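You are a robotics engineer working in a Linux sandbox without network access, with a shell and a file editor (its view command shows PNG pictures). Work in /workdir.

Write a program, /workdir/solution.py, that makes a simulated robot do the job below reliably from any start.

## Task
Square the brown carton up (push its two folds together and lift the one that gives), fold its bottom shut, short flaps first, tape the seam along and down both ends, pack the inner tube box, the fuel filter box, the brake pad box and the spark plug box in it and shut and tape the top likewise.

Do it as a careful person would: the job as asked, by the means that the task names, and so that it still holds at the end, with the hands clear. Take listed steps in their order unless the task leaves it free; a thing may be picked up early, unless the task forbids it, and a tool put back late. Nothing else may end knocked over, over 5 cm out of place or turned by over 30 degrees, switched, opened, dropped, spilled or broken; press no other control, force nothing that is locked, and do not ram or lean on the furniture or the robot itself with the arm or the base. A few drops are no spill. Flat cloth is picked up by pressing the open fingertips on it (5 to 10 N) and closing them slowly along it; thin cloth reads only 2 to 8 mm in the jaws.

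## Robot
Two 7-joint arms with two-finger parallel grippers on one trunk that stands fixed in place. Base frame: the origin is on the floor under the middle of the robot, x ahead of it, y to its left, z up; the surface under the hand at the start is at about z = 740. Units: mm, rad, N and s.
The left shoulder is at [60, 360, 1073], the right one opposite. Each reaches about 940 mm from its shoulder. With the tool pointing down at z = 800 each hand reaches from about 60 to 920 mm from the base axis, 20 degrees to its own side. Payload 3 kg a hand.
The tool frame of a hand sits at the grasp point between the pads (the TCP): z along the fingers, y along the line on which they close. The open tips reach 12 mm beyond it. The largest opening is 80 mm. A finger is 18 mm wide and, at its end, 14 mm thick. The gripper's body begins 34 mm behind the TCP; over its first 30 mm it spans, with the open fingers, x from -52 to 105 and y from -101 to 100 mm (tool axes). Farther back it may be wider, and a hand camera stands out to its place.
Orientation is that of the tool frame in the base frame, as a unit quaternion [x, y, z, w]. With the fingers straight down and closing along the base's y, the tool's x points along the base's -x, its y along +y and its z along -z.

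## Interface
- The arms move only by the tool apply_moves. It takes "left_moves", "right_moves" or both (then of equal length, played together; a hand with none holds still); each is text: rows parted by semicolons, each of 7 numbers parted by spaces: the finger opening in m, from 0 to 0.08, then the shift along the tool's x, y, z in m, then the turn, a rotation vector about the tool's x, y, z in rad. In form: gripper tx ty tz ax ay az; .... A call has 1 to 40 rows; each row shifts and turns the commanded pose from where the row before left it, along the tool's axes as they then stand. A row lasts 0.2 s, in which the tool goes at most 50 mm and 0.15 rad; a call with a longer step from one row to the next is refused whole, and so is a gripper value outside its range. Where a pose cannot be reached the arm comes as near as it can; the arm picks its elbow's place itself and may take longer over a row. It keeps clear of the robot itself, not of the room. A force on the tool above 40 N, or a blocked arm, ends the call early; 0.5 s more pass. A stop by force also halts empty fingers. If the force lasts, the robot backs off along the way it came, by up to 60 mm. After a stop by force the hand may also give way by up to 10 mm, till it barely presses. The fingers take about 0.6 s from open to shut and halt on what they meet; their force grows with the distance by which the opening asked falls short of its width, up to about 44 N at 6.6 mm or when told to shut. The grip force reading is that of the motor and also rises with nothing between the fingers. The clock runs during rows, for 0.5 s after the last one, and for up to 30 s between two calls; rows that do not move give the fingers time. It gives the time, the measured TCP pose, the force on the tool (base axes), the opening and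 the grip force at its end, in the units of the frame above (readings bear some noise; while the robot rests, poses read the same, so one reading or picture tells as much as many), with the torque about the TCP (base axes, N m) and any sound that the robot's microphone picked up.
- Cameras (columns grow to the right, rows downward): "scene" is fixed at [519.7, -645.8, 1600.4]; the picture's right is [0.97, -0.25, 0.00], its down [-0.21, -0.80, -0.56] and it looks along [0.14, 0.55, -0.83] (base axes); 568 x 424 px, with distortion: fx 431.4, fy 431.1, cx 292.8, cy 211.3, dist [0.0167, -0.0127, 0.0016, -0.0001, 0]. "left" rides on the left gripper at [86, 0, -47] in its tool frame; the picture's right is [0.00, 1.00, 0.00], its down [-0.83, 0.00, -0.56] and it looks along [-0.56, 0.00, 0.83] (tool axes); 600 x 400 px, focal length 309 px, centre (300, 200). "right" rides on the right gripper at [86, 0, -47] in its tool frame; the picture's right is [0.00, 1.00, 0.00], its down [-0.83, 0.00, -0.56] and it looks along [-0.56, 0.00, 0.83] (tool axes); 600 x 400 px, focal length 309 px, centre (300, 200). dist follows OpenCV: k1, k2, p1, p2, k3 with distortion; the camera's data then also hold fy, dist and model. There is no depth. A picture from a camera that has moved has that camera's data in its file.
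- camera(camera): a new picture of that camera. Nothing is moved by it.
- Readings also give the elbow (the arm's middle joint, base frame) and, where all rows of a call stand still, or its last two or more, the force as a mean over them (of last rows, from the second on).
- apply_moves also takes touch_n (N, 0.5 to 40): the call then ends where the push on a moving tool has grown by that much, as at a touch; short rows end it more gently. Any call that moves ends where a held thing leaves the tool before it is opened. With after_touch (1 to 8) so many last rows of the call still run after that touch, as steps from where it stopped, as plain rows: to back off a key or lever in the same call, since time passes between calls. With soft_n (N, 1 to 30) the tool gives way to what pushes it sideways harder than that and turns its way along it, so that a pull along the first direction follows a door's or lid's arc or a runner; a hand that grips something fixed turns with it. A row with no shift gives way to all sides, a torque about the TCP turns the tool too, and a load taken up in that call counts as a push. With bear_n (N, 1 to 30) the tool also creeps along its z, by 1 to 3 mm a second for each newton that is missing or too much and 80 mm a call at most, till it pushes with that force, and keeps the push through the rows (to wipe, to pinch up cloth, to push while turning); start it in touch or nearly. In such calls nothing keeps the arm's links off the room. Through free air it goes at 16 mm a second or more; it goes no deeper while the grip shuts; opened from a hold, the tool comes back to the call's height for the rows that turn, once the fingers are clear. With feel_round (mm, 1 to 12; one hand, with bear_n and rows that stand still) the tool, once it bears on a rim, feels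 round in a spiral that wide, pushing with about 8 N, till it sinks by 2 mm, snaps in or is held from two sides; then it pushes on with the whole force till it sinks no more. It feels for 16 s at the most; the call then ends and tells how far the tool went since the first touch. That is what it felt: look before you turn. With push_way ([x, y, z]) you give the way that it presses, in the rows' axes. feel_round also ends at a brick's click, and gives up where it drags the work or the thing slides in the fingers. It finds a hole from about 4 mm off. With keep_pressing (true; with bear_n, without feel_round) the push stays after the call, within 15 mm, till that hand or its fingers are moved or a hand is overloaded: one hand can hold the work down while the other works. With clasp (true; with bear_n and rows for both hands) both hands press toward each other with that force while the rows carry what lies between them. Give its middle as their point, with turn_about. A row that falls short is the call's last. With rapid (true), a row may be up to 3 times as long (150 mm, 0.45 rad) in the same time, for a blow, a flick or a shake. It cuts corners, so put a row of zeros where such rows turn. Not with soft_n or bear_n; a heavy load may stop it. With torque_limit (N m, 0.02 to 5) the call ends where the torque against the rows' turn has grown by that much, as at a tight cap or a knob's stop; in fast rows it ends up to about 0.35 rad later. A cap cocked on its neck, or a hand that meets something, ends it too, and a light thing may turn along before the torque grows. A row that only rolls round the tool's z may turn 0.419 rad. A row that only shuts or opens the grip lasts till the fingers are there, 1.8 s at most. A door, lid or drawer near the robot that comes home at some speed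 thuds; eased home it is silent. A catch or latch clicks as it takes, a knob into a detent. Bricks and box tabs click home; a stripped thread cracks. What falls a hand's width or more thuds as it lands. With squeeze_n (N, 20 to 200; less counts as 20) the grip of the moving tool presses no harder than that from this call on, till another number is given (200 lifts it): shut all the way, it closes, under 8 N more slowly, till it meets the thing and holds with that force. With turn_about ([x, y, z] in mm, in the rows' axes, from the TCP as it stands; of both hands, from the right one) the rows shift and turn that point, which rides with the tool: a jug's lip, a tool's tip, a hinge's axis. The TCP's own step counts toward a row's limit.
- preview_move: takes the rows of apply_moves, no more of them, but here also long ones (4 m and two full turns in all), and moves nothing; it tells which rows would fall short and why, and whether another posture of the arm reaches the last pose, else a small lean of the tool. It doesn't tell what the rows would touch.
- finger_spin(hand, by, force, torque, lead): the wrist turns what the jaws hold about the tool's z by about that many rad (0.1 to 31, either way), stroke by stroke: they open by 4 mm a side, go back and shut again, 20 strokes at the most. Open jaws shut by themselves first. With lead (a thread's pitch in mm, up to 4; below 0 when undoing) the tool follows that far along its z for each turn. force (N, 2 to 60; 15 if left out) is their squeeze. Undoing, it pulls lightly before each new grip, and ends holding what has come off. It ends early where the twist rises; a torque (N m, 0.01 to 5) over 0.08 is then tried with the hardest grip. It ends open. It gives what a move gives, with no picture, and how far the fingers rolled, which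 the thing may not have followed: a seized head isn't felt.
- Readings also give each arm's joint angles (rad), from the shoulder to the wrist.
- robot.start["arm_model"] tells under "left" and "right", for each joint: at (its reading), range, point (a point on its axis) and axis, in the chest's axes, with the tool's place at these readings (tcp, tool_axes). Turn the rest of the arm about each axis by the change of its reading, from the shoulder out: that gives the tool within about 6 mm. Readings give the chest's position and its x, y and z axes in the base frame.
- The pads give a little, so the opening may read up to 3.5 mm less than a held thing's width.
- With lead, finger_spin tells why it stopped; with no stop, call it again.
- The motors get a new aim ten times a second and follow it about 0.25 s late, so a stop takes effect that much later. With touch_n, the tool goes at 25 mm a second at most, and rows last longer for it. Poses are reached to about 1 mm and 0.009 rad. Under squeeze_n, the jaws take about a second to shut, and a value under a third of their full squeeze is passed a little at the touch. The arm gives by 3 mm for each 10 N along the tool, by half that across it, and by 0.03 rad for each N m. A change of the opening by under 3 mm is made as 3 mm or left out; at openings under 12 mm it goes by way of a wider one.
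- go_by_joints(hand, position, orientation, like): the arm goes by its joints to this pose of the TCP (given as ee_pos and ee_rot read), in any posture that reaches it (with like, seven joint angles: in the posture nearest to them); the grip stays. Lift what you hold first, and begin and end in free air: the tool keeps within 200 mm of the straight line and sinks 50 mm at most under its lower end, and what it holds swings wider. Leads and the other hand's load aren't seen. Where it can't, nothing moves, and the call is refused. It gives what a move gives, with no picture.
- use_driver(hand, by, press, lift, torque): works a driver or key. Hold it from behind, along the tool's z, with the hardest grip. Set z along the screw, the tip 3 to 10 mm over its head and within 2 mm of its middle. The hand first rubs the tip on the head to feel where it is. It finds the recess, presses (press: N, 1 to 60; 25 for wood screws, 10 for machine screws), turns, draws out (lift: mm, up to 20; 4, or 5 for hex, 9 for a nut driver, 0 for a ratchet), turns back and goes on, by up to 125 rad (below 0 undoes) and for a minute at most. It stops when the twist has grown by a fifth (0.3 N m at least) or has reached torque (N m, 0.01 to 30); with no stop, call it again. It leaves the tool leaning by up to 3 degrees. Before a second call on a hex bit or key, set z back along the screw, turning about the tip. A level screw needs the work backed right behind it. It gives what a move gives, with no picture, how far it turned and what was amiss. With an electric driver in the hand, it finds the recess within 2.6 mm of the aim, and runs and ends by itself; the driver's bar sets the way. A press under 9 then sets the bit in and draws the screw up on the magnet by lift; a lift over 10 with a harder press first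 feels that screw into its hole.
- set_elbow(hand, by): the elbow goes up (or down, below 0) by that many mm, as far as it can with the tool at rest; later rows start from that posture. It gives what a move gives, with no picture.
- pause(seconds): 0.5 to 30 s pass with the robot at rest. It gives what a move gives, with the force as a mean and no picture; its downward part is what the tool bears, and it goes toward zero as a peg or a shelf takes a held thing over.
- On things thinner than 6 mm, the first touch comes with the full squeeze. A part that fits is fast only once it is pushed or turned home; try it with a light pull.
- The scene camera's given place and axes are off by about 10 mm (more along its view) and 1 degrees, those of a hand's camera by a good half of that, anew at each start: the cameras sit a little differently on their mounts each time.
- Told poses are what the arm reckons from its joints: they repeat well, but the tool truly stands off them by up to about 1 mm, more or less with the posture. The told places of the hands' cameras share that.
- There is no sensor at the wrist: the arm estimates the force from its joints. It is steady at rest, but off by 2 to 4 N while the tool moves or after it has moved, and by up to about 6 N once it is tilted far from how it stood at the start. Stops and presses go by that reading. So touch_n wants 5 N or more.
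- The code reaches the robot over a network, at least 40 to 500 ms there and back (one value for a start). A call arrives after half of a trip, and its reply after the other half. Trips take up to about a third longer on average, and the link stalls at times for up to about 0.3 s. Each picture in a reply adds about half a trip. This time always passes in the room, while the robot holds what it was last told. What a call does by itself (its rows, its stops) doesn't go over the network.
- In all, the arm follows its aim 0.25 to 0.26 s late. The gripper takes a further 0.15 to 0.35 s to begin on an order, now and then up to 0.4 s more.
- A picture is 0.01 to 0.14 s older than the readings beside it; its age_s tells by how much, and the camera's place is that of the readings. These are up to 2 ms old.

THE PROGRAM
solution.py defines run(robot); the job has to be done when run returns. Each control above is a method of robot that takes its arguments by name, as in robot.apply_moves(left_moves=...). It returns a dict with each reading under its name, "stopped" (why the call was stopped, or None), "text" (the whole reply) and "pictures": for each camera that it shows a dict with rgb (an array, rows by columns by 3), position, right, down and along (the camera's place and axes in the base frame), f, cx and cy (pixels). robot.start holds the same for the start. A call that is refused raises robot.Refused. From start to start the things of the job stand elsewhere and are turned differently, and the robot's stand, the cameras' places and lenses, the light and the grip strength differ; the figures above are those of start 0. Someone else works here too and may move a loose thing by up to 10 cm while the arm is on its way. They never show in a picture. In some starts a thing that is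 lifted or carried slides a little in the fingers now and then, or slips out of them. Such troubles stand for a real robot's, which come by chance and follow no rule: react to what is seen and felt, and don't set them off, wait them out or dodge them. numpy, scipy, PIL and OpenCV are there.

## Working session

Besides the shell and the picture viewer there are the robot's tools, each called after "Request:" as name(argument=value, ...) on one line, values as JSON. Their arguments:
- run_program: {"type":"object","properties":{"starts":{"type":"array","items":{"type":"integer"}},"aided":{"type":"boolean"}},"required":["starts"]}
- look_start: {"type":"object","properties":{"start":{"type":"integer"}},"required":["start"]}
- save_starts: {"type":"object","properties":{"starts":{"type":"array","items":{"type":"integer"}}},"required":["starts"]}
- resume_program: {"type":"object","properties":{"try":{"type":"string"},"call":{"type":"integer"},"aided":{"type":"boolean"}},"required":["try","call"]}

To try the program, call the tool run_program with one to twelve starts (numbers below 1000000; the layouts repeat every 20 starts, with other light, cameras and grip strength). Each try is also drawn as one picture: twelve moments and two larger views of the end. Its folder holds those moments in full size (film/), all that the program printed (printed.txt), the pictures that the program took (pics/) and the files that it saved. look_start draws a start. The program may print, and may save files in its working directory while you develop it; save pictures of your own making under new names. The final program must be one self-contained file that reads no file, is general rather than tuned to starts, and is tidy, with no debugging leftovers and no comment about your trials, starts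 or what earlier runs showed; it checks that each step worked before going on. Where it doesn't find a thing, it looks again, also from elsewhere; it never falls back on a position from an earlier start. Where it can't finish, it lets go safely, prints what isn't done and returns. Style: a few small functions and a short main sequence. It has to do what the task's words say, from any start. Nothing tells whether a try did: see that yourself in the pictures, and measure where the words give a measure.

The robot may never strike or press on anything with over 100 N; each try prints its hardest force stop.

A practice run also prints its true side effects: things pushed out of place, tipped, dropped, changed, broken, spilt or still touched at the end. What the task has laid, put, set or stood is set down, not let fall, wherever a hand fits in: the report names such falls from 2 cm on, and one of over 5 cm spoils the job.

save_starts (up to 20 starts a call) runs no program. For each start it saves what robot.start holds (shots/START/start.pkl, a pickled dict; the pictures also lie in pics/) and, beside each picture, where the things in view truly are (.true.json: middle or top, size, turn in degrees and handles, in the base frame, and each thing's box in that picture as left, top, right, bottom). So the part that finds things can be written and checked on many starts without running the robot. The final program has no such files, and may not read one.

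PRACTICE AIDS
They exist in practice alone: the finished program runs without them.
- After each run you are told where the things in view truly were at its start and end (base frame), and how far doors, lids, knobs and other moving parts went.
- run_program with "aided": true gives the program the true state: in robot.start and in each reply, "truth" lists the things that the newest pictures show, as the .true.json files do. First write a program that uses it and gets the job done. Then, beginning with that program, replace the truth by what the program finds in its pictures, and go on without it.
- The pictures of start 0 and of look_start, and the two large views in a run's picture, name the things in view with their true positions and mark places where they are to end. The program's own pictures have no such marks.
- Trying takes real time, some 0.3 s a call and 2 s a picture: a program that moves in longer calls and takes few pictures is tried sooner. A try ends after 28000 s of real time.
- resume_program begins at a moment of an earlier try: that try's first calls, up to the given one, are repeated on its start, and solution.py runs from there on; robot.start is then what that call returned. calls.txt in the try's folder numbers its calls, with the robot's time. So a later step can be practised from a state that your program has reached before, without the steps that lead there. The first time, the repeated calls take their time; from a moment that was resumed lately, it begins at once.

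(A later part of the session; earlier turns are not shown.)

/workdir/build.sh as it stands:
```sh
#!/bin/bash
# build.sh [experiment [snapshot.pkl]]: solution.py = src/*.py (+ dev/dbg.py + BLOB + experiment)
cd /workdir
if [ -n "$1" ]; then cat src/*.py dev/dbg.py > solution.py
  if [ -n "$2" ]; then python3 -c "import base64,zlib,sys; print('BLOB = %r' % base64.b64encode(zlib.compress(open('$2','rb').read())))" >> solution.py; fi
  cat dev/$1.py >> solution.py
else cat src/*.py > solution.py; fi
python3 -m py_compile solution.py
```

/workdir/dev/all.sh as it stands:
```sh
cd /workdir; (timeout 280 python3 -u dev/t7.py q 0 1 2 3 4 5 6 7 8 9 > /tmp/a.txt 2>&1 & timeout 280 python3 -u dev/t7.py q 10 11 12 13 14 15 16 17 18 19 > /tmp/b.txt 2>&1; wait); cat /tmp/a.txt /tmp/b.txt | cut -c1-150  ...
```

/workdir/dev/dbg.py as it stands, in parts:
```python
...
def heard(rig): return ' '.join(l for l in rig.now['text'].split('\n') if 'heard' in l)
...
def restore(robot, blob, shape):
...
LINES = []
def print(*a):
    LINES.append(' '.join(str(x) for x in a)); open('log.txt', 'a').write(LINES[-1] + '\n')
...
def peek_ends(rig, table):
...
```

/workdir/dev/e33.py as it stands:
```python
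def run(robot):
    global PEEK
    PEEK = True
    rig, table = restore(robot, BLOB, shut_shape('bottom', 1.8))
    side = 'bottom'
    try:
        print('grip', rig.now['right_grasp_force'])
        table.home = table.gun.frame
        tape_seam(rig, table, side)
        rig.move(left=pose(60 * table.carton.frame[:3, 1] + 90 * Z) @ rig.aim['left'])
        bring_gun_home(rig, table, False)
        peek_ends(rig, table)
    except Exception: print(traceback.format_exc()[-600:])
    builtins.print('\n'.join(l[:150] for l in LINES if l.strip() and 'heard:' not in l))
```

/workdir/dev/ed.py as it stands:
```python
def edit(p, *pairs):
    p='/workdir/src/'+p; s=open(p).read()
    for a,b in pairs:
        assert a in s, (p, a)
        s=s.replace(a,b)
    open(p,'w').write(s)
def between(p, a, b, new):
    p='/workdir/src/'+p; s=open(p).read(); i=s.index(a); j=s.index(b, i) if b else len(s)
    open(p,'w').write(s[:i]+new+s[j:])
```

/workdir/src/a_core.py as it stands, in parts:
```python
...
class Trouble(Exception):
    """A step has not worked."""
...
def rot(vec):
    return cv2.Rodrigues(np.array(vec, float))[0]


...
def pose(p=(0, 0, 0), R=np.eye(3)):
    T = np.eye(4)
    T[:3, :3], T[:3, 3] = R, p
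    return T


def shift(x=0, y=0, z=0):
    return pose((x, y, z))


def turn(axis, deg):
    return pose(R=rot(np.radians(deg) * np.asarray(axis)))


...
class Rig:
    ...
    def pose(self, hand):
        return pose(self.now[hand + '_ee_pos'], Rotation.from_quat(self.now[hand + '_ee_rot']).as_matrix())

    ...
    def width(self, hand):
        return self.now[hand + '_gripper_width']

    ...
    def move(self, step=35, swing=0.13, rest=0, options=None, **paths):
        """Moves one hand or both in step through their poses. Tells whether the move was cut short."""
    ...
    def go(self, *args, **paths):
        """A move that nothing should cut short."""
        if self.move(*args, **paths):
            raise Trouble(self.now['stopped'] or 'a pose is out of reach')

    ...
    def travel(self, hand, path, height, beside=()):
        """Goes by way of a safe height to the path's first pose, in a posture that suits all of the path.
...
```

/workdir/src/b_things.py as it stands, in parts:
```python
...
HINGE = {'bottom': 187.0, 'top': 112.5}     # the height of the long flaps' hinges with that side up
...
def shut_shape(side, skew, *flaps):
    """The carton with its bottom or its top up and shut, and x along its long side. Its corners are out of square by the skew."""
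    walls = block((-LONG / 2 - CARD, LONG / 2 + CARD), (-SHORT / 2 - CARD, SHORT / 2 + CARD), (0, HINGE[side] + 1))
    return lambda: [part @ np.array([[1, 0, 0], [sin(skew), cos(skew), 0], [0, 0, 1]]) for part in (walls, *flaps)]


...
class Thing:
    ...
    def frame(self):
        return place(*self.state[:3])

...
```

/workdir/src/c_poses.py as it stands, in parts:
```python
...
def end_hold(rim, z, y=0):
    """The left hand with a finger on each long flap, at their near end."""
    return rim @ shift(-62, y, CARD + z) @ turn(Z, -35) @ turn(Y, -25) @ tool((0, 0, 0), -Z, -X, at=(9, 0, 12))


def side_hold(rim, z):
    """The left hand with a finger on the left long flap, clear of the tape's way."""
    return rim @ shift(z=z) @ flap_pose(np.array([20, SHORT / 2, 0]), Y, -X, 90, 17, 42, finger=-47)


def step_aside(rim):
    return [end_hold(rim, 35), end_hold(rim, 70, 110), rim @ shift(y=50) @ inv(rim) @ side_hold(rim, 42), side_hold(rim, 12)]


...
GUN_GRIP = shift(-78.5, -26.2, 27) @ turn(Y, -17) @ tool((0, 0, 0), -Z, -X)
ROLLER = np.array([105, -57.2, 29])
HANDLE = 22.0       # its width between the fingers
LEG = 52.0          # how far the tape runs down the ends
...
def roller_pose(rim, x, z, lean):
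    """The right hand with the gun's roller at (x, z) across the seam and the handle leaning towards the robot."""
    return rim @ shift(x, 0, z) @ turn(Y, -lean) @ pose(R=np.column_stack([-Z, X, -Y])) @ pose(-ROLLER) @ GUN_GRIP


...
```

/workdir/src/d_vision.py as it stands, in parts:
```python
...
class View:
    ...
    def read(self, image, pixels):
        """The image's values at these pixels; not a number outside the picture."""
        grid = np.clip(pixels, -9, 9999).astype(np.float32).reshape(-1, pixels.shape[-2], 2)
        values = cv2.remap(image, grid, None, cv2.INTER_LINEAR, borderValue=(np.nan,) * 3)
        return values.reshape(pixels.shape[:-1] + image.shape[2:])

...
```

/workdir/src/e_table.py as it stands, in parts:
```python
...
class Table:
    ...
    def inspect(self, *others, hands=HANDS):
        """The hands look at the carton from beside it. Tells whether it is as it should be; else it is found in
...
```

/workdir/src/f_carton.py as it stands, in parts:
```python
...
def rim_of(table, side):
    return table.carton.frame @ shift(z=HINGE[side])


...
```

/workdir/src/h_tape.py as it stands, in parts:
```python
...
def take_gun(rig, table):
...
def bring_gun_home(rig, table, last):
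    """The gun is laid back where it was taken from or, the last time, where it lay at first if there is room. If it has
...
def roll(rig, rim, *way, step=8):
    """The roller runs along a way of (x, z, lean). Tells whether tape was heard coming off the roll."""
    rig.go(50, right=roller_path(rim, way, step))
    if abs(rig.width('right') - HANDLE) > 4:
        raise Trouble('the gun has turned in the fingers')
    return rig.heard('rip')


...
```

```bash
cd /workdir; cat > /tmp/p.py <<'EOF'
exec(open('/workdir/dev/ed.py').read())
between('c_poses.py', 'def roller_pose', None, '''def roller_pose(rim, x, z, lean, wind=0):
    """The right hand with the gun's roller at (x, z) across the seam and the handle leaning towards the robot.
    The hand leans further by `wind`, the angle by which the gun is expected to yield in the fingers."""
    gun = rim @ shift(x, 0, z) @ turn(Y, -lean) @ pose(R=np.column_stack([-Z, X, -Y])) @ pose(-ROLLER)
    return gun @ pose(GUN_GRIP[:3, 3], rot(np.radians(wind) * Z) @ GUN_GRIP[:3, :3])


def roller_path(rim, way, step):
    """The poses in which the roller runs straight from one point (the arguments of roller_pose) to the next."""
    way = [np.r_[point, 0][:4] for point in way]
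    legs = [np.linspace(a, b, int(np.abs((a - b) * (1, 1, 3, 3)).max() / step) + 2)[1:] for a, b in zip(way, way[1:])]
    return [roller_pose(rim, *point) for point in np.vstack(legs)]
''')
between('h_tape.py', 'def roll(', None, '''def roll(rig, rim, *way, step=8):
    """The roller runs along a way. Tells whether tape was heard coming off the roll."""
    rig.go(50, right=roller_path(rim, way, step))
    if abs(rig.width('right') - HANDLE) > 4:
        raise Trouble('the gun has turned in the fingers')
    return rig.heard('rip')


def lay_tape(rig, rim, *way, step=8):
    if not roll(rig, rim, *way, step=step) or rig.heard('snap'):
        raise Trouble('the tape has not been laid in one piece')


def press_on_end(rig, rim, away, first, last):
    """The roller comes from `away` and runs on an end wall, ever nearer until the tape takes. Gives its last x."""
    for nearer in -np.sign(away[0]) * np.array([0, 5, 10]):
        end = (last[0] + nearer, *last[1:])
        if roll(rig, rim, away, (first[0] + nearer, *first[1:]), end):
            return end[0]
        roll(rig, rim, end, (away[0], last[1], *away[2:]), away)
    raise Trouble('the tape does not take on an end of the carton')


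def tape_far_end(rig, rim):
    """Up the far end and over its corner. The roller is aimed ever deeper, since the gun yields in the fingers."""
    x = press_on_end(rig, rim, (135, -LEG, 6), (111, -LEG, 6), (106, -32, 6)) - 9
    roll(rig, rim, (x + 9, -32, 6), (x, -3, 12))
    lay_tape(rig, rim, (x, -3, 12), (x + 4, 24, 6), (x, 25, 0), (x, 9, 0), (x - 10, 9, 0), step=3)
    lay_tape(rig, rim, (x - 10, 9, 0), (50, 9, 0))


def tape_near_end(rig, rim):
    """Round the near corner and down, where the gun is tilted so that its blade cuts. The weaker the grip, the more the gun yields."""
    wind = np.interp(rig.now['right_grasp_force'], (21, 26, 40), (5.2, 2.8, 0.5))
    away = (-130, -10, 54, wind / 2)
    roll(rig, rim, (-90, 9, 54), (-120, 9, 54), (-130, 0, 54), away)
    x = press_on_end(rig, rim, away, (-115, -10, 54, wind), (-114, -32, 54, 1.2 * wind))
    if rig.heard('snap'):
        raise Trouble('the tape has torn at the near corner')
    roll(rig, rim, (x, -32, 54, 1.2 * wind), (x + 1, -LEG, 54, 1.4 * wind))
    roll(rig, rim, (x + 1, -LEG, 54, 1.4 * wind), (x + 1, -LEG, 38, wind))
    roll(rig, rim, (x + 1, -LEG, 38, wind), (-130, 5 - LEG, 42), (-130, 25, 50), (-70, 80, 10))


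def tape_seam(rig, table, side):
    """The gun runs up the far end, along the seam and down the near end. The left hand holds the flaps shut,
    first ahead of it and then beside it."""
    rim = rim_of(table, side)
    ways = [roller_pose(rim, *point) for point in ((135, -LEG, 6), (100, 24, 0), (0, 9, 0), (-130, 0, 54), (-112, -LEG, 54, 4), (-125, -LEG, 38))]
    rig.travel('right', ways, HINGE[side] + 200, [side_hold(rim, 0)])
    tape_far_end(rig, rim)
    rig.go(left=step_aside(rim))
    rig.go(5, left=side_hold(rim, -8))
    lay_tape(rig, rim, (50, 9, 0), (10, 9, 0), (-90, 9, 54))
    tape_near_end(rig, rim)
''')
EOF
python3 /tmp/p.py; sed -i "s/table.home = table.gun.frame/table.home = table.gun.frame; side = SIDE_; table.carton.shape = shut_shape(side, 1.8); rim = rim_of(table, side)/" dev/e33.py; echo "SIDE_ = 'bottom'" >> dev/e33.py; cat dev/e33.py; ./build.sh e33 runs/123_start308/snap_100.pkl; grep -n "roller_pose\|roller_path" src/*.py dev/t7.py | grep -v "^src/h_tape\|^src/c_poses"
```

```text
def run(robot):
    global PEEK
    PEEK = True
    rig, table = restore(robot, BLOB, shut_shape('bottom', 1.8))
    side = 'bottom'
    try:
        print('grip', rig.now['right_grasp_force'])
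        table.home = table.gun.frame; side = SIDE_; table.carton.shape = shut_shape(side, 1.8); rim = rim_of(table, side)
        tape_seam(rig, table, side)
        rig.move(left=pose(60 * table.carton.frame[:3, 1] + 90 * Z) @ rig.aim['left'])
        bring_gun_home(rig, table, False)
        peek_ends(rig, table)
    except Exception: print(traceback.format_exc()[-600:])
    builtins.print('\n'.join(l[:150] for l in LINES if l.strip() and 'heard:' not in l))
SIDE_ = 'bottom'
```

Request:
resume_program(try="114_start308", call=100, aided=true)

```text
start 308: the program ran to its end; ended at 288 s after 31 calls; force stops 0; side effects: pc carton front bottom is still touched; pc gun is still touched; picture: runs/124_start308/film.png
truly, at the start (base frame, mm): brown carton middle [569.0, -190.0, 742.0], turned -59.0 degrees; inner tube box middle [816.0, 94.0, 762.0], turned 85.0 degrees; brown carton inside top [526.0, -215.0, 818.0], turned -59.0 degrees; fuel filter box middle [615.0, 119.0, 760.0], turned -64.0 degrees; brake pad box middle [497.0, 138.0, 751.0], turned 109.0 degrees; spark plug box middle [685.0, 23.0, 753.0], turned -12.0 degrees; brown carton left bottom flap middle [476.0, -210.0, 748.0], turned to 0.0 degrees (shut 90.0, open 0.0); brown carton front bottom flap middle [488.0, -238.0, 742.0], turned to 0.0 degrees (shut 90.0, open 0.0); brown carton back bottom flap middle [566.0, -367.0, 751.0], turned to 0.0 degrees (shut 90.0, open 0.0); brown carton left wall middle [553.0, -164.0, 748.0], turned to 2.0 degrees (shut 90.0, open 0.0); brown carton back wall middle [646.0, -318.0, 751.0], turned to 178.0 degrees (shut 90.0, open 0.0); brown carton left top flap middle [630.0, -117.0, 748.0], turned to 0.0 degrees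 (shut 90.0, open 0.0); brown carton front top flap middle [649.0, -141.0, 742.0], turned to 0.0 degrees (shut 90.0, open 0.0); brown carton back top flap middle [727.0, -269.0, 751.0], turned to 0.0 degrees (shut 90.0, open 0.0); blue tape gun middle [669.0, -520.0, 769.0], turned 22.0 degrees
truly, at the end (base frame, mm): brown carton middle [517.0, -132.0, 871.0], turned -148.0 degrees; inner tube box middle [816.0, 94.0, 762.0], turned 85.0 degrees; brown carton inside top [557.0, -197.0, 921.0], turned -148.0 degrees; fuel filter box middle [615.0, 119.0, 760.0], turned -64.0 degrees; brake pad box middle [497.0, 138.0, 751.0], turned 109.0 degrees; spark plug box middle [685.0, 23.0, 753.0], turned -12.0 degrees; brown carton front bottom flap middle [537.0, -164.0, 927.0], turned to 90.3 degrees (shut 90.0, open 0.0); blue tape gun middle [374.0, -330.0, 1029.0], turned 27.0 degrees; brown carton left bottom flap middle [612.0, -162.0, 923.0], turned to 90.0 degrees (shut 90.0, open 0.0); brown carton right bottom flap middle [497.0, -236.0, 923.0], turned to 90.0 degrees (shut 90.0, open 0.0); brown carton front top flap middle [517.0, -133.0, 778.0], turned to 1.5 degrees (shut 90.0, open 0.0); brown carton back bottom flap middle [572.0, -234.0, 927.0], turned to 90.3 degrees (shut 90.0, open 0.0); brown carton left wall middle [645.0, -143.0, 871.0], turned to 87.5 degrees (shut 90.0, open 0.0); brown carton right wall middle [463.0, -255.0, 871.0], turned to 87.5 degrees (shut 90.0, open 0.0); brown carton back wall middle [592.0, -266.0, 871.0], turned to 92.5 degrees (shut 90.0, open 0.0); brown carton left top flap middle [645.0, -143.0, 782.0], turned to 0.0 degrees (shut 90.0, open 0.0)
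truly, parts that move: brown carton left bottom flap turns from 90 (shut) to 0 (open) degrees: 0 at the start, 0 to 90.1 on the way, 90 at the end; brown carton front bottom flap turns from 90 (shut) to 0 (open) degrees: 0 at the start, 0 to 90.4 on the way, 90.3 at the end; brown carton back bottom flap turns from 90 (shut) to 0 (open) degrees: 0 at the start, 0 to 90.3 on the way, 90.3 at the end; brown carton left wall turns from 90 (shut) to 0 (open) degrees: 2 at the start, 2 to 87.5 on the way, 87.5 at the end; brown carton back wall turns from 90 (shut) to 0 (open) degrees: 178 at the start, 92.5 to 178 on the way, 92.5 at the end; brown carton left top flap turns from 90 (shut) to 0 (open) degrees: 0 at the start, 0 to 0 on the way, 0 at the end; brown carton front top flap turns from 90 (shut) to 0 (open) degrees: 0 at the start, 0 to 1.6 on the way, 1.5 at the end; brown carton back top flap turns from 90 (shut) to 0 (open) degrees: 0 at the start, 0 to 0 on the way, 0 at the end
grip 21.4
  #2 [106 -32   6] tw 3.6 piv -1.1 c[ 3.2  3.  -0.5] w23.4 [ 4.8 -1.  -6.5] 90 90 0 [13.3 75.8]  
  #4 [135. -52.   6.] tw -0.7 piv -1.4 c[ 5.5 -0.9  1. ] w22.1 [ 0.4  0.1 -3.2] 90 90 0 [14.1 75.2]  
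  #6 [101 -32   6] tw 4.6 piv -2.7 c[4.6 4.  1.3] w23.7 [ 5.6 -1.2 -6.1] 90 90 0 [13.3 75.8]  rip 
  #8 [92 -3 12] tw 7.2 piv -4.1 c[4.5 6.  2.9] w24.7 [ 4.7 -0.7 -5.9] 90 90 0 [13.3 75.8]  rip 
  #10 [82  9  0] tw -1.1 piv -4.1 c[ 8.3 -0.8  2.8] w22.1 [ 5.  -0.1 20.3] 90 90 0 [14.7 76. ]  rip, rip 
  #12 [50  9  0] tw -1.2 piv -4.0 c[ 8.4 -0.4  3.2] w22.1 [ 4.6 -1.3 18.3] 90 90 0 [14.7 76. ]  rip 
  #16 [-90   9  54] tw 2.2 piv -2.6 c[4.4 3.2 1. ] w22.9 [ 0.3  0.  -1.5] 90 90 0 [14.1 75.2]  rip, rip 
  #18 [-130.  -10.   54.    3.] tw -2.3 piv -3.2 c[ 5.2 -1.4  2. ] w22.4 [ 0.1  0.  -4.5] 90 90 -0 [14.1 75.2]  snap 
  #20 [-114.  -32.   54.    6.] tw -7.4 piv -5.4 c[ 7.6 -5.6  4.5] w24.2 [-3.5  0.4 -3. ] 90 90 2 [15.  74.6]  
  #22 [-130.  -10.   54.    3.] tw -7.5 piv -5.7 c[ 7.3 -5.6  4.3] w24.2 [ 1.  -0.2 -5.7] 90 90 2 [15.  74.6]  
  #24 [-109.  -32.   54.    6.] tw -9.3 piv -5.7 c[ 8.1 -7.5  4.6] w25.0 [-5.   1.3 -1.8] 90 90 2 [15.  74.6]  
  #26 [-130.  -10.   54.    3.] tw -9.6 piv -5.9 c[ 7.9 -7.8  5.1] w25.0 [ 0.8 -0.4 -6. ] 90 90 2 [15.  74.6]  
  #28 [-104.  -32.   54.    6.] tw -11.7 piv -5.9 c[ 8.7 -9.9  5.1] w25.7 [-4.5  0.9 -2.7] 90 90 2 [15.  74.6]  
  #30 [-130.  -10.   54.    3.] tw -11.7 piv -6.0 c[ 8.8 -9.1  4.8] w25.7 [ 0.3 -0.1 -6.2] 90 90 2 [15.  74.6]  
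50, in g
    out = f(rig, table, *a, **k); snapshot(rig, table, name + ' ' + ' '.join(str(getattr(x, 'name', x)) for x in a[:1] if not isinstance(x, n
```

```bash
cd /workdir; cat > /tmp/p.py <<'EOF'
exec(open('/workdir/dev/ed.py').read())
edit('h_tape.py',
 ('''    """Round the near corner and down, where the gun is tilted so that its blade cuts. The weaker the grip, the more the gun yields."""
''', '''    """Along the seam and down the near end, where the gun is tilted so that its blade cuts. The weaker the grip, the more it yields."""
'''),
 ('''    roll(rig, rim, (-90, 9, 54), (-120, 9, 54), (-130, 0, 54), away)
''', '''    lay_tape(rig, rim, (50, 9, 0), (10, 9, 0), (-90, 9, 54, -wind / 2))
    roll(rig, rim, (-90, 9, 54, -wind / 2), (-112, 9, 54, -wind / 2), (-130, 0, 54), away)
'''),
 ('''    lay_tape(rig, rim, (50, 9, 0), (10, 9, 0), (-90, 9, 54))
''', ''))
EOF
python3 /tmp/p.py; cat > dev/e33.py <<'EOF'
def run(robot):
    side = SIDE_
    rig, table = restore(robot, BLOB, shut_shape(side, 1.8))
    print('grip', rig.now['right_grasp_force']); table.home = table.gun.frame; rim = rim_of(table, side)
    for k in range(TIMES):
        try:
            if k:
                rig.travel('left', [end_hold(rim, 40), end_hold(rim, -9)] + step_aside(rim), HINGE[side] + 120); rig.jaw['left'] = 80; rig.go(10, left=end_hold(rim, -9)); take_gun(rig, table)
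            tape_seam(rig, table, side)
        except Trouble as why: print('TROUBLE', why); rig.move(right=shift(z=100) @ rig.aim['right'])
        try:
            rig.move(left=pose(60 * table.carton.frame[:3, 1] + 90 * Z) @ rig.aim['left'])
            bring_gun_home(rig, table, False); table.inspect(); rim = rim_of(table, side)
            peek_ends(rig, table)
        except Exception: print(traceback.format_exc()[-600:])
    builtins.print('\n'.join(l[:130] for l in LINES if l.strip() and 'heard:' not in l and ' see ' not in l and '==' not in l))
SIDE_ = 'bottom'; TIMES = 2
EOF
./build.sh e33 runs/114_start308/snap_100.pkl
```

```text
(no output)
```

Request:
resume_program(try="114_start308", call=100, aided=true)

```text
start 308: the program ran to its end; ended at 429 s after 95 calls; force stops 0; side effects: none; picture: runs/125_start308/film.png
truly, at the start (base frame, mm): brown carton middle [569.0, -190.0, 742.0], turned -59.0 degrees; inner tube box middle [816.0, 94.0, 762.0], turned 85.0 degrees; brown carton inside top [526.0, -215.0, 818.0], turned -59.0 degrees; fuel filter box middle [615.0, 119.0, 760.0], turned -64.0 degrees; brake pad box middle [497.0, 138.0, 751.0], turned 109.0 degrees; spark plug box middle [685.0, 23.0, 753.0], turned -12.0 degrees; brown carton left bottom flap middle [476.0, -210.0, 748.0], turned to 0.0 degrees (shut 90.0, open 0.0); brown carton front bottom flap middle [488.0, -238.0, 742.0], turned to 0.0 degrees (shut 90.0, open 0.0); brown carton back bottom flap middle [566.0, -367.0, 751.0], turned to 0.0 degrees (shut 90.0, open 0.0); brown carton left wall middle [553.0, -164.0, 748.0], turned to 2.0 degrees (shut 90.0, open 0.0); brown carton back wall middle [646.0, -318.0, 751.0], turned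 to 178.0 degrees (shut 90.0, open 0.0); brown carton left top flap middle [630.0, -117.0, 748.0], turned to 0.0 degrees (shut 90.0, open 0.0); brown carton front top flap middle [649.0, -141.0, 742.0], turned to 0.0 degrees (shut 90.0, open 0.0); brown carton back top flap middle [727.0, -269.0, 751.0], turned to 0.0 degrees (shut 90.0, open 0.0); blue tape gun middle [669.0, -520.0, 769.0], turned 22.0 degrees
truly, at the end (base frame, mm): brown carton middle [518.0, -131.0, 871.0], turned -148.0 degrees; inner tube box middle [816.0, 94.0, 762.0], turned 85.0 degrees; brown carton inside top [558.0, -197.0, 921.0], turned -148.0 degrees; fuel filter box middle [615.0, 119.0, 760.0], turned -64.0 degrees; brake pad box middle [497.0, 138.0, 751.0], turned 109.0 degrees; spark plug box middle [685.0, 23.0, 753.0], turned -12.0 degrees; brown carton left bottom flap middle [613.0, -161.0, 923.0], turned to 90.0 degrees (shut 90.0, open 0.0); brown carton left wall middle [646.0, -142.0, 871.0], turned to 87.4 degrees (shut 90.0, open 0.0); brown carton front bottom flap middle [538.0, -164.0, 927.0], turned to 90.3 degrees (shut 90.0, open 0.0); brown carton back bottom flap middle [573.0, -233.0, 927.0], turned to 90.2 degrees (shut 90.0, open 0.0); brown carton left top flap middle [646.0, -142.0, 782.0], turned to 0.0 degrees (shut 90.0, open 0.0); brown carton back wall middle [593.0, -265.0, 871.0], turned to 92.6 degrees (shut 90.0, open 0.0); brown carton right bottom flap middle [498.0, -236.0, 923.0], turned to 90.0 degrees (shut 90.0, open 0.0); brown carton front top flap middle [518.0, -132.0, 778.0], turned to 1.6 degrees (shut 90.0, open 0.0); blue tape gun middle [669.0, -520.0, 769.0], turned 22.0 degrees; brown carton right wall middle [464.0, -255.0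, 871.0], turned to 87.4 degrees (shut 90.0, open 0.0)
truly, parts that move: brown carton left bottom flap turns from 90 (shut) to 0 (open) degrees: 0 at the start, 0 to 90 on the way, 90 at the end; brown carton front bottom flap turns from 90 (shut) to 0 (open) degrees: 0 at the start, 0 to 90.3 on the way, 90.3 at the end; brown carton back bottom flap turns from 90 (shut) to 0 (open) degrees: 0 at the start, 0 to 90.3 on the way, 90.2 at the end; brown carton left wall turns from 90 (shut) to 0 (open) degrees: 2 at the start, 2 to 87.4 on the way, 87.4 at the end; brown carton back wall turns from 90 (shut) to 0 (open) degrees: 178 at the start, 92.6 to 178 on the way, 92.6 at the end; brown carton left top flap turns from 90 (shut) to 0 (open) degrees: 0 at the start, 0 to 0 on the way, 0 at the end; brown carton front top flap turns from 90 (shut) to 0 (open) degrees: 0 at the start, -0.2 to 1.6 on the way, 1.6 at the end; brown carton back top flap turns from 90 (shut) to 0 (open) degrees: 0 at the start, 0 to 2 on the way, 1.3 at the end
.  -3.1] 90 90 0 [ 8.  73.2]  
  #6 [101 -32   6] tw 4.6 piv -1.3 c[4.5 3.9 1. ] w23.4 [ 5.1 -0.2 -6.3] 90 90 0 [ 7.2 73.8]  rip 
  #8 [92 -3 12] tw 6.4 piv -1.9 c[4.4 5.6 0.5] w24.4 [ 4.2 -0.4 -5.6] 90 90 0 [ 7.2 73.8]  rip 
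  #10 [82  9  0] tw -0.8 piv -0.8 c[ 7.7 -0.4  0.4] w22.1 [ 4.8 -0.8 17.6] 90 90 0 [ 8.5 74.1]  rip, rip 
  #12 [50  9  0] tw -0.8 piv -0.5 c[ 7.  -0.2  0.5] w22.1 [ 3.9 -0.5 16.9] 90 90 0 [ 8.5 74.1]  rip 
  #16 [-90.   9.  54.  -3.] tw 3.7 piv -0.1 c[ 3.6  3.5 -0.5] w23.4 [0.9 0.7 1.5] 90 90 0 [ 8.  73.2]  rip, rip, rip, rip, rip 
  #18 [-130.  -10.   54.    3.] tw -4.4 piv -0.6 c[ 6.3 -3.3  1.3] w23.1 [ 0.3  0.5 -4.3] 90 90 -0 [ 8.  73.2]  rip 
  #20 [-114.  -32.   54.    6.] tw -8.0 piv -2.8 c[ 7.3 -6.5  2.7] w24.4 [-3.3  0.4 -3.3] 90 90 1 [ 8.9 72.7]  rip 
  #22 [-113.  -52.   54.    7.] tw -9.8 piv -2.2 c[ 8.5 -7.6  2.1] w25.0 [-4.5  0.7 -2.8] 90 90 1 [ 8.9 72.7]  
  #24 [-113.  -52.   38.    5.] tw -9.6 piv -2.5 c[ 8.3 -7.4  1.7] w25.0 [-2.7  0.5 -4.4] 90 90 1 [ 8.9 72.7]  
  #26 [-70  80  10] tw -1.2 piv -0.9 c[ 8.7 -0.4  1.2] w22.1 [-0.  -0.4 -5.1] 90 90 1 [ 8.9 72.7]  snap 
legs near [(0, 62)] far [(0, 59)] grip [20.8]
  #55 [106 -32   6] tw 3.1 piv -0.3 c[2.6 2.6 0.4] w23.1 [ 4.3  0.3 -5.8] 90 90 0 [ 4.3 75.5]  
  #57 [135. -52.   6.] tw -0.6 piv -0.3 c[ 3.8 -0.3  0.6] w22.1 [ 0.1 -0.3 -3.7] 90 90 1 [ 5.1 75. ]  
  #59 [101 -32   6] tw 4.2 piv -1.0 c[3.6 4.2 1.1] w23.4 [ 5.1 -1.7 -7.1] 90 90 1 [ 4.3 75.5]  rip, rip 
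  #61 [92 -3 12] tw 6.6 piv -1.2 c[2.9 5.6 1.7] w24.4 [ 5.7 -0.1 -6.7] 90 90 0 [ 3.7 74.7]  rip 
  #63 [82  9  0] tw -2.5 piv -0.6 c[ 6.8 -1.6  1.5] w22.4 [ 4.  -0.4 17.6] 90 90 1 [ 4.3 75.5]  rip, rip 
  #65 [50  9  0] tw -4.5 piv -0.7 c[ 7.2 -2.9  1.3] w23.1 [ 4.9  0.3 12.4] 90 90 1 [ 4.3 75.5]  rip 
  #69 [-90.   9.  54.  -3.] tw 3.8 piv -0.4 c[0.6 3.  0.2] w23.1 [2.5 0.6 1.3] 90 90 1 [ 4.3 75.5]  rip, rip, rip, rip 
  #71 [-130.  -10.   54.    3.] tw -2.9 piv -0.3 c[ 2.8 -1.4  0.7] w22.9 [ 0.3 -0.1 -5.1] 90 90 1 [ 4.3 75.5]  
  #73 [-114.  -32.   54.    6.] tw -8.1 piv -2.3 c[ 4.2 -6.   2.4] w24.2 [-2.9  0.9 -2.6] 90 90 2 [ 5.1 75. ]  rip 
  #75 [-113.  -52.   54.    7.] tw -9.5 piv -2.5 c[ 5.2 -7.2  1.9] w24.7 [-4.4  1.  -2.8] 90 90 2 [ 5.1 75. ]  
  #77 [-113.  -52.   38.    5.] tw -9.1 piv -2.6 c[ 4.7 -6.9  2.3] w24.7 [-3.  -0.  -3.6] 90 90 2 [ 5.1 75. ]  
  #79 [-70  80  10] tw -1.5 piv -0.8 c[ 6.2 -0.5  1.3] w22.1 [-0.5 -0.2 -5.1] 90 90 1 [ 5.1 75. ]  snap 
legs near [(0, 62)] far [(0, 58)] grip [20.5]
```

```bash
cd /workdir; cat > /tmp/p.py <<'EOF'
exec(open('/workdir/dev/ed.py').read())
edit('h_tape.py',
 ('def tape_far_end(rig, rim):', 'def tape_far_end(rig, rim, wind):'),
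 ('(135, -LEG, 6), (111, -LEG, 6), (106, -32, 6)) - 9', '(135, -LEG, 6), (112 - wind, -LEG, 6), (107 - wind, -32, 6)) - 9'),
 ('def tape_near_end(rig, rim):', 'def tape_near_end(rig, rim, wind):'),
 (''' so that its blade cuts. The weaker the grip, the more it yields."""
    wind = np.interp(rig.now['right_grasp_force'], (21, 26, 40), (5.2, 2.8, 0.5))
''', ''' so that its blade cuts."""
'''),
 ('''    tape_far_end(rig, rim)
''', '''    wind = np.interp(rig.now['right_grasp_force'], (21, 26, 40), (5.2, 2.8, 0.5))       # the weaker the grip, the more the gun yields
    tape_far_end(rig, rim, wind)
'''),
 ('''    tape_near_end(rig, rim)
''', '''    tape_near_end(rig, rim, wind)
'''))
EOF
python3 /tmp/p.py; sed -i "s/^SIDE_ = .*/SIDE_ = 'top'; TIMES = 1/" dev/e33.py; ./build.sh e33 runs/123_start308/snap_303.pkl
```

```text
(no output)
```

Request:
resume_program(try="123_start308", call=303, aided=true)

```text
start 308: the program ran to its end; ended at 776 s after 41 calls; force stops 0; side effects: inner tube box was let fall 3 cm into its place; fuel filter box was let fall 2 cm into its place; picture: runs/126_start308/film.png
truly, at the start (base frame, mm): brown carton middle [569.0, -190.0, 742.0], turned -59.0 degrees; inner tube box middle [816.0, 94.0, 762.0], turned 85.0 degrees; brown carton inside top [526.0, -215.0, 818.0], turned -59.0 degrees; fuel filter box middle [615.0, 119.0, 760.0], turned -64.0 degrees; brake pad box middle [497.0, 138.0, 751.0], turned 109.0 degrees; spark plug box middle [685.0, 23.0, 753.0], turned -12.0 degrees; brown carton left bottom flap middle [476.0, -210.0, 748.0], turned to 0.0 degrees (shut 90.0, open 0.0); brown carton front bottom flap middle [488.0, -238.0, 742.0], turned to 0.0 degrees (shut 90.0,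 open 0.0); brown carton back bottom flap middle [566.0, -367.0, 751.0], turned to 0.0 degrees (shut 90.0, open 0.0); brown carton left wall middle [553.0, -164.0, 748.0], turned to 2.0 degrees (shut 90.0, open 0.0); brown carton back wall middle [646.0, -318.0, 751.0], turned to 178.0 degrees (shut 90.0, open 0.0); brown carton left top flap middle [630.0, -117.0, 748.0], turned to 0.0 degrees (shut 90.0, open 0.0); brown carton front top flap middle [649.0, -141.0, 742.0], turned to 0.0 degrees (shut 90.0, open 0.0); brown carton back top flap middle [727.0, -269.0, 751.0], turned to 0.0 degrees (shut 90.0, open 0.0); blue tape gun middle [669.0, -520.0, 769.0], turned 22.0 degrees
truly, at the end (base frame, mm): brown carton middle [505.0, -128.0, 797.0], turned 27.0 degrees; brown carton right top flap middle [605.0, -165.0, 849.0], turned to 90.0 degrees (shut 90.0, open 0.0); brown carton right wall middle [638.0, -146.0, 797.0], turned to 87.5 degrees (shut 90.0, open 0.0); brown carton front top flap middle [523.0, -162.0, 853.0], turned to 90.3 degrees (shut 90.0, open 0.0); brown carton back top flap middle [563.0, -228.0, 853.0], turned to 90.3 degrees (shut 90.0, open 0.0); brown carton back wall middle [581.0, -262.0, 797.0], turned to 92.5 degrees (shut 90.0, open 0.0); brown carton left top flap middle [481.0, -225.0, 849.0], turned to 90.0 degrees (shut 90.0, open 0.0); blue tape gun middle [679.0, -520.0, 769.0], turned 22.0 degrees; brown carton left wall middle [448.0, -244.0, 797.0], turned to 87.5 degrees (shut 90.0, open 0.0); leaflet middle [983.0, -210.0, 873.0], turned -99.0 degrees
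truly, parts that move: brown carton left bottom flap turns from 90 (shut) to 0 (open) degrees: 0 at the start, 0 to 90.3 on the way, 89.7 at the end; brown carton front bottom flap turns from 90 (shut) to 0 (open) degrees: 0 at the start, -55.5 to 90.3 on the way, 90 at the end; brown carton back bottom flap turns from 90 (shut) to 0 (open) degrees: 0 at the start, -55 to 90.3 on the way, 90 at the end; brown carton left wall turns from 90 (shut) to 0 (open) degrees: 2 at the start, 2 to 126.3 on the way, 87.5 at the end; brown carton back wall turns from 90 (shut) to 0 (open) degrees: 178 at the start, 53.7 to 178 on the way, 92.5 at the end; brown carton left top flap turns from 90 (shut) to 0 (open) degrees: 0 at the start, 0 to 90 on the way, 90 at the end; brown carton front top flap turns from 90 (shut) to 0 (open) degrees: 0 at the start, -87.2 to 90.3 on the way, 90.3 at the end; brown carton back top flap turns from 90 (shut) to 0 (open) degrees: 0 at the start, -85.2 to 90.3 on the way, 90.3 at the end
grip 21.4
  #2 [102. -32.   6.] tw 3.0 piv 0.1 c[ 2.5  2.6 -0.2] w23.1 [ 3.8 -0.2 -7.2] 90 90 90 90 [-4.8 75.2]  rip 
  #4 [93. -3. 12.] tw 5.9 piv -0.1 c[2.2 4.5 0.4] w24.2 [ 5.7 -1.2 -5.9] 90 90 90 90 [-4.8 75.2]  rip 
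  #6 [83.  9.  0.] tw -0.9 piv 0.2 c[ 5.5 -0.5  0.1] w22.1 [ 3.   0.  10.6] 90 90 90 90 [-4.8 75.2]  rip, rip 
  #8 [50  9  0] tw -0.7 piv -0.4 c[5.6 0.2 0.7] w22.1 [ 3.1 -0.2 11.2] 90 90 90 90 [-4.8 75.2]  rip 
  #12 [-90.   9.  54.  -3.] tw 3.2 piv 0.2 c[ 2.9  2.9 -0.2] w23.1 [ 1.4 -0.7  1.1] 90 90 90 90 [-4.8 75.2]  rip, rip, rip, rip 
  #14 [-130.  -10.   54.    3.] tw -4.0 piv -0.6 c[ 5.5 -3.2  0.9] w22.9 [-0.7 -0.2 -5.4] 90 90 90 90 [-5.2 74.3]  rip 
  #16 [-114.  -32.   54.    6.] tw -10.9 piv -1.1 c[ 8.3 -8.7  1.8] w25.5 [-3.7  0.8 -2.7] 90 90 90 90 [-4.8 75.2]  rip 
TROUBLE the gun has turned in the fingers
legs near [(0, 111)] far [(0, 74)] grip [20.7]
```

```bash
cd /workdir; cat > /tmp/p.py <<'EOF'
exec(open('/workdir/dev/ed.py').read())
edit('h_tape.py',
 ('(112 - wind, -LEG, 6), (107 - wind, -32, 6)', '(111 - wind, -LEG, 6), (106 - wind, -32, 6)'),
 ('(5.2, 2.8, 0.5)', '(3.9, 2.3, 0.5)'), ('1.2 * wind', '1.3 * wind'), ('1.4 * wind', '1.6 * wind'),
 ("HANDLE) > 4:\n        raise Trouble('the gun has turned", "HANDLE) > 5:\n        raise Trouble('the gun has turned"),
 ('np.array([0, 5, 10])', 'np.array([0, 6, 12])'))
EOF
python3 /tmp/p.py; tail -52 src/h_tape.py; ./build.sh full; (bash dev/all.sh > /tmp/all.txt 2>&1 &)
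```

```text
    if abs(rig.width('right') - HANDLE) > 5:
        raise Trouble('the gun has turned in the fingers')
    return rig.heard('rip')


def lay_tape(rig, rim, *way, step=8):
    if not roll(rig, rim, *way, step=step) or rig.heard('snap'):
        raise Trouble('the tape has not been laid in one piece')


def press_on_end(rig, rim, away, first, last):
    """The roller comes from `away` and runs on an end wall, ever nearer until the tape takes. Gives its last x."""
    for nearer in -np.sign(away[0]) * np.array([0, 6, 12]):
        end = (last[0] + nearer, *last[1:])
        if roll(rig, rim, away, (first[0] + nearer, *first[1:]), end):
            return end[0]
        roll(rig, rim, end, (away[0], last[1], *away[2:]), away)
    raise Trouble('the tape does not take on an end of the carton')


def tape_far_end(rig, rim, wind):
    """Up the far end and over its corner. The roller is aimed ever deeper, since the gun yields in the fingers."""
    x = press_on_end(rig, rim, (135, -LEG, 6), (111 - wind, -LEG, 6), (106 - wind, -32, 6)) - 9
    roll(rig, rim, (x + 9, -32, 6), (x, -3, 12))
    lay_tape(rig, rim, (x, -3, 12), (x + 4, 24, 6), (x, 25, 0), (x, 9, 0), (x - 10, 9, 0), step=3)
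    lay_tape(rig, rim, (x - 10, 9, 0), (50, 9, 0))


def tape_near_end(rig, rim, wind):
    """Along the seam and down the near end, where the gun is tilted so that its blade cuts."""
    away = (-130, -10, 54, wind / 2)
    lay_tape(rig, rim, (50, 9, 0), (10, 9, 0), (-90, 9, 54, -wind / 2))
    roll(rig, rim, (-90, 9, 54, -wind / 2), (-112, 9, 54, -wind / 2), (-130, 0, 54), away)
    x = press_on_end(rig, rim, away, (-115, -10, 54, wind), (-114, -32, 54, 1.3 * wind))
    if rig.heard('snap'):
        raise Trouble('the tape has torn at the near corner')
    roll(rig, rim, (x, -32, 54, 1.3 * wind), (x + 1, -LEG, 54, 1.6 * wind))
    roll(rig, rim, (x + 1, -LEG, 54, 1.6 * wind), (x + 1, -LEG, 38, wind))
    roll(rig, rim, (x + 1, -LEG, 38, wind), (-130, 5 - LEG, 42), (-130, 25, 50), (-70, 80, 10))


def tape_seam(rig, table, side):
    """The gun runs up the far end, along the seam and down the near end. The left hand holds the flaps shut,
    first ahead of it and then beside it."""
    rim = rim_of(table, side)
    ways = [roller_pose(rim, *point) for point in ((135, -LEG, 6), (100, 24, 0), (0, 9, 0), (-130, 0, 54), (-112, -LEG, 54, 4), (-125, -LEG, 38))]
    rig.travel('right', ways, HINGE[side] + 200, [side_hold(rim, 0)])
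    wind = np.interp(rig.now['right_grasp_force'], (21, 26, 40), (3.9, 2.3, 0.5))       # the weaker the grip, the more the gun yields
    tape_far_end(rig, rim, wind)
    rig.go(left=step_aside(rim))
    rig.go(5, left=side_hold(rim, -8))
    tape_near_end(rig, rim, wind)
```

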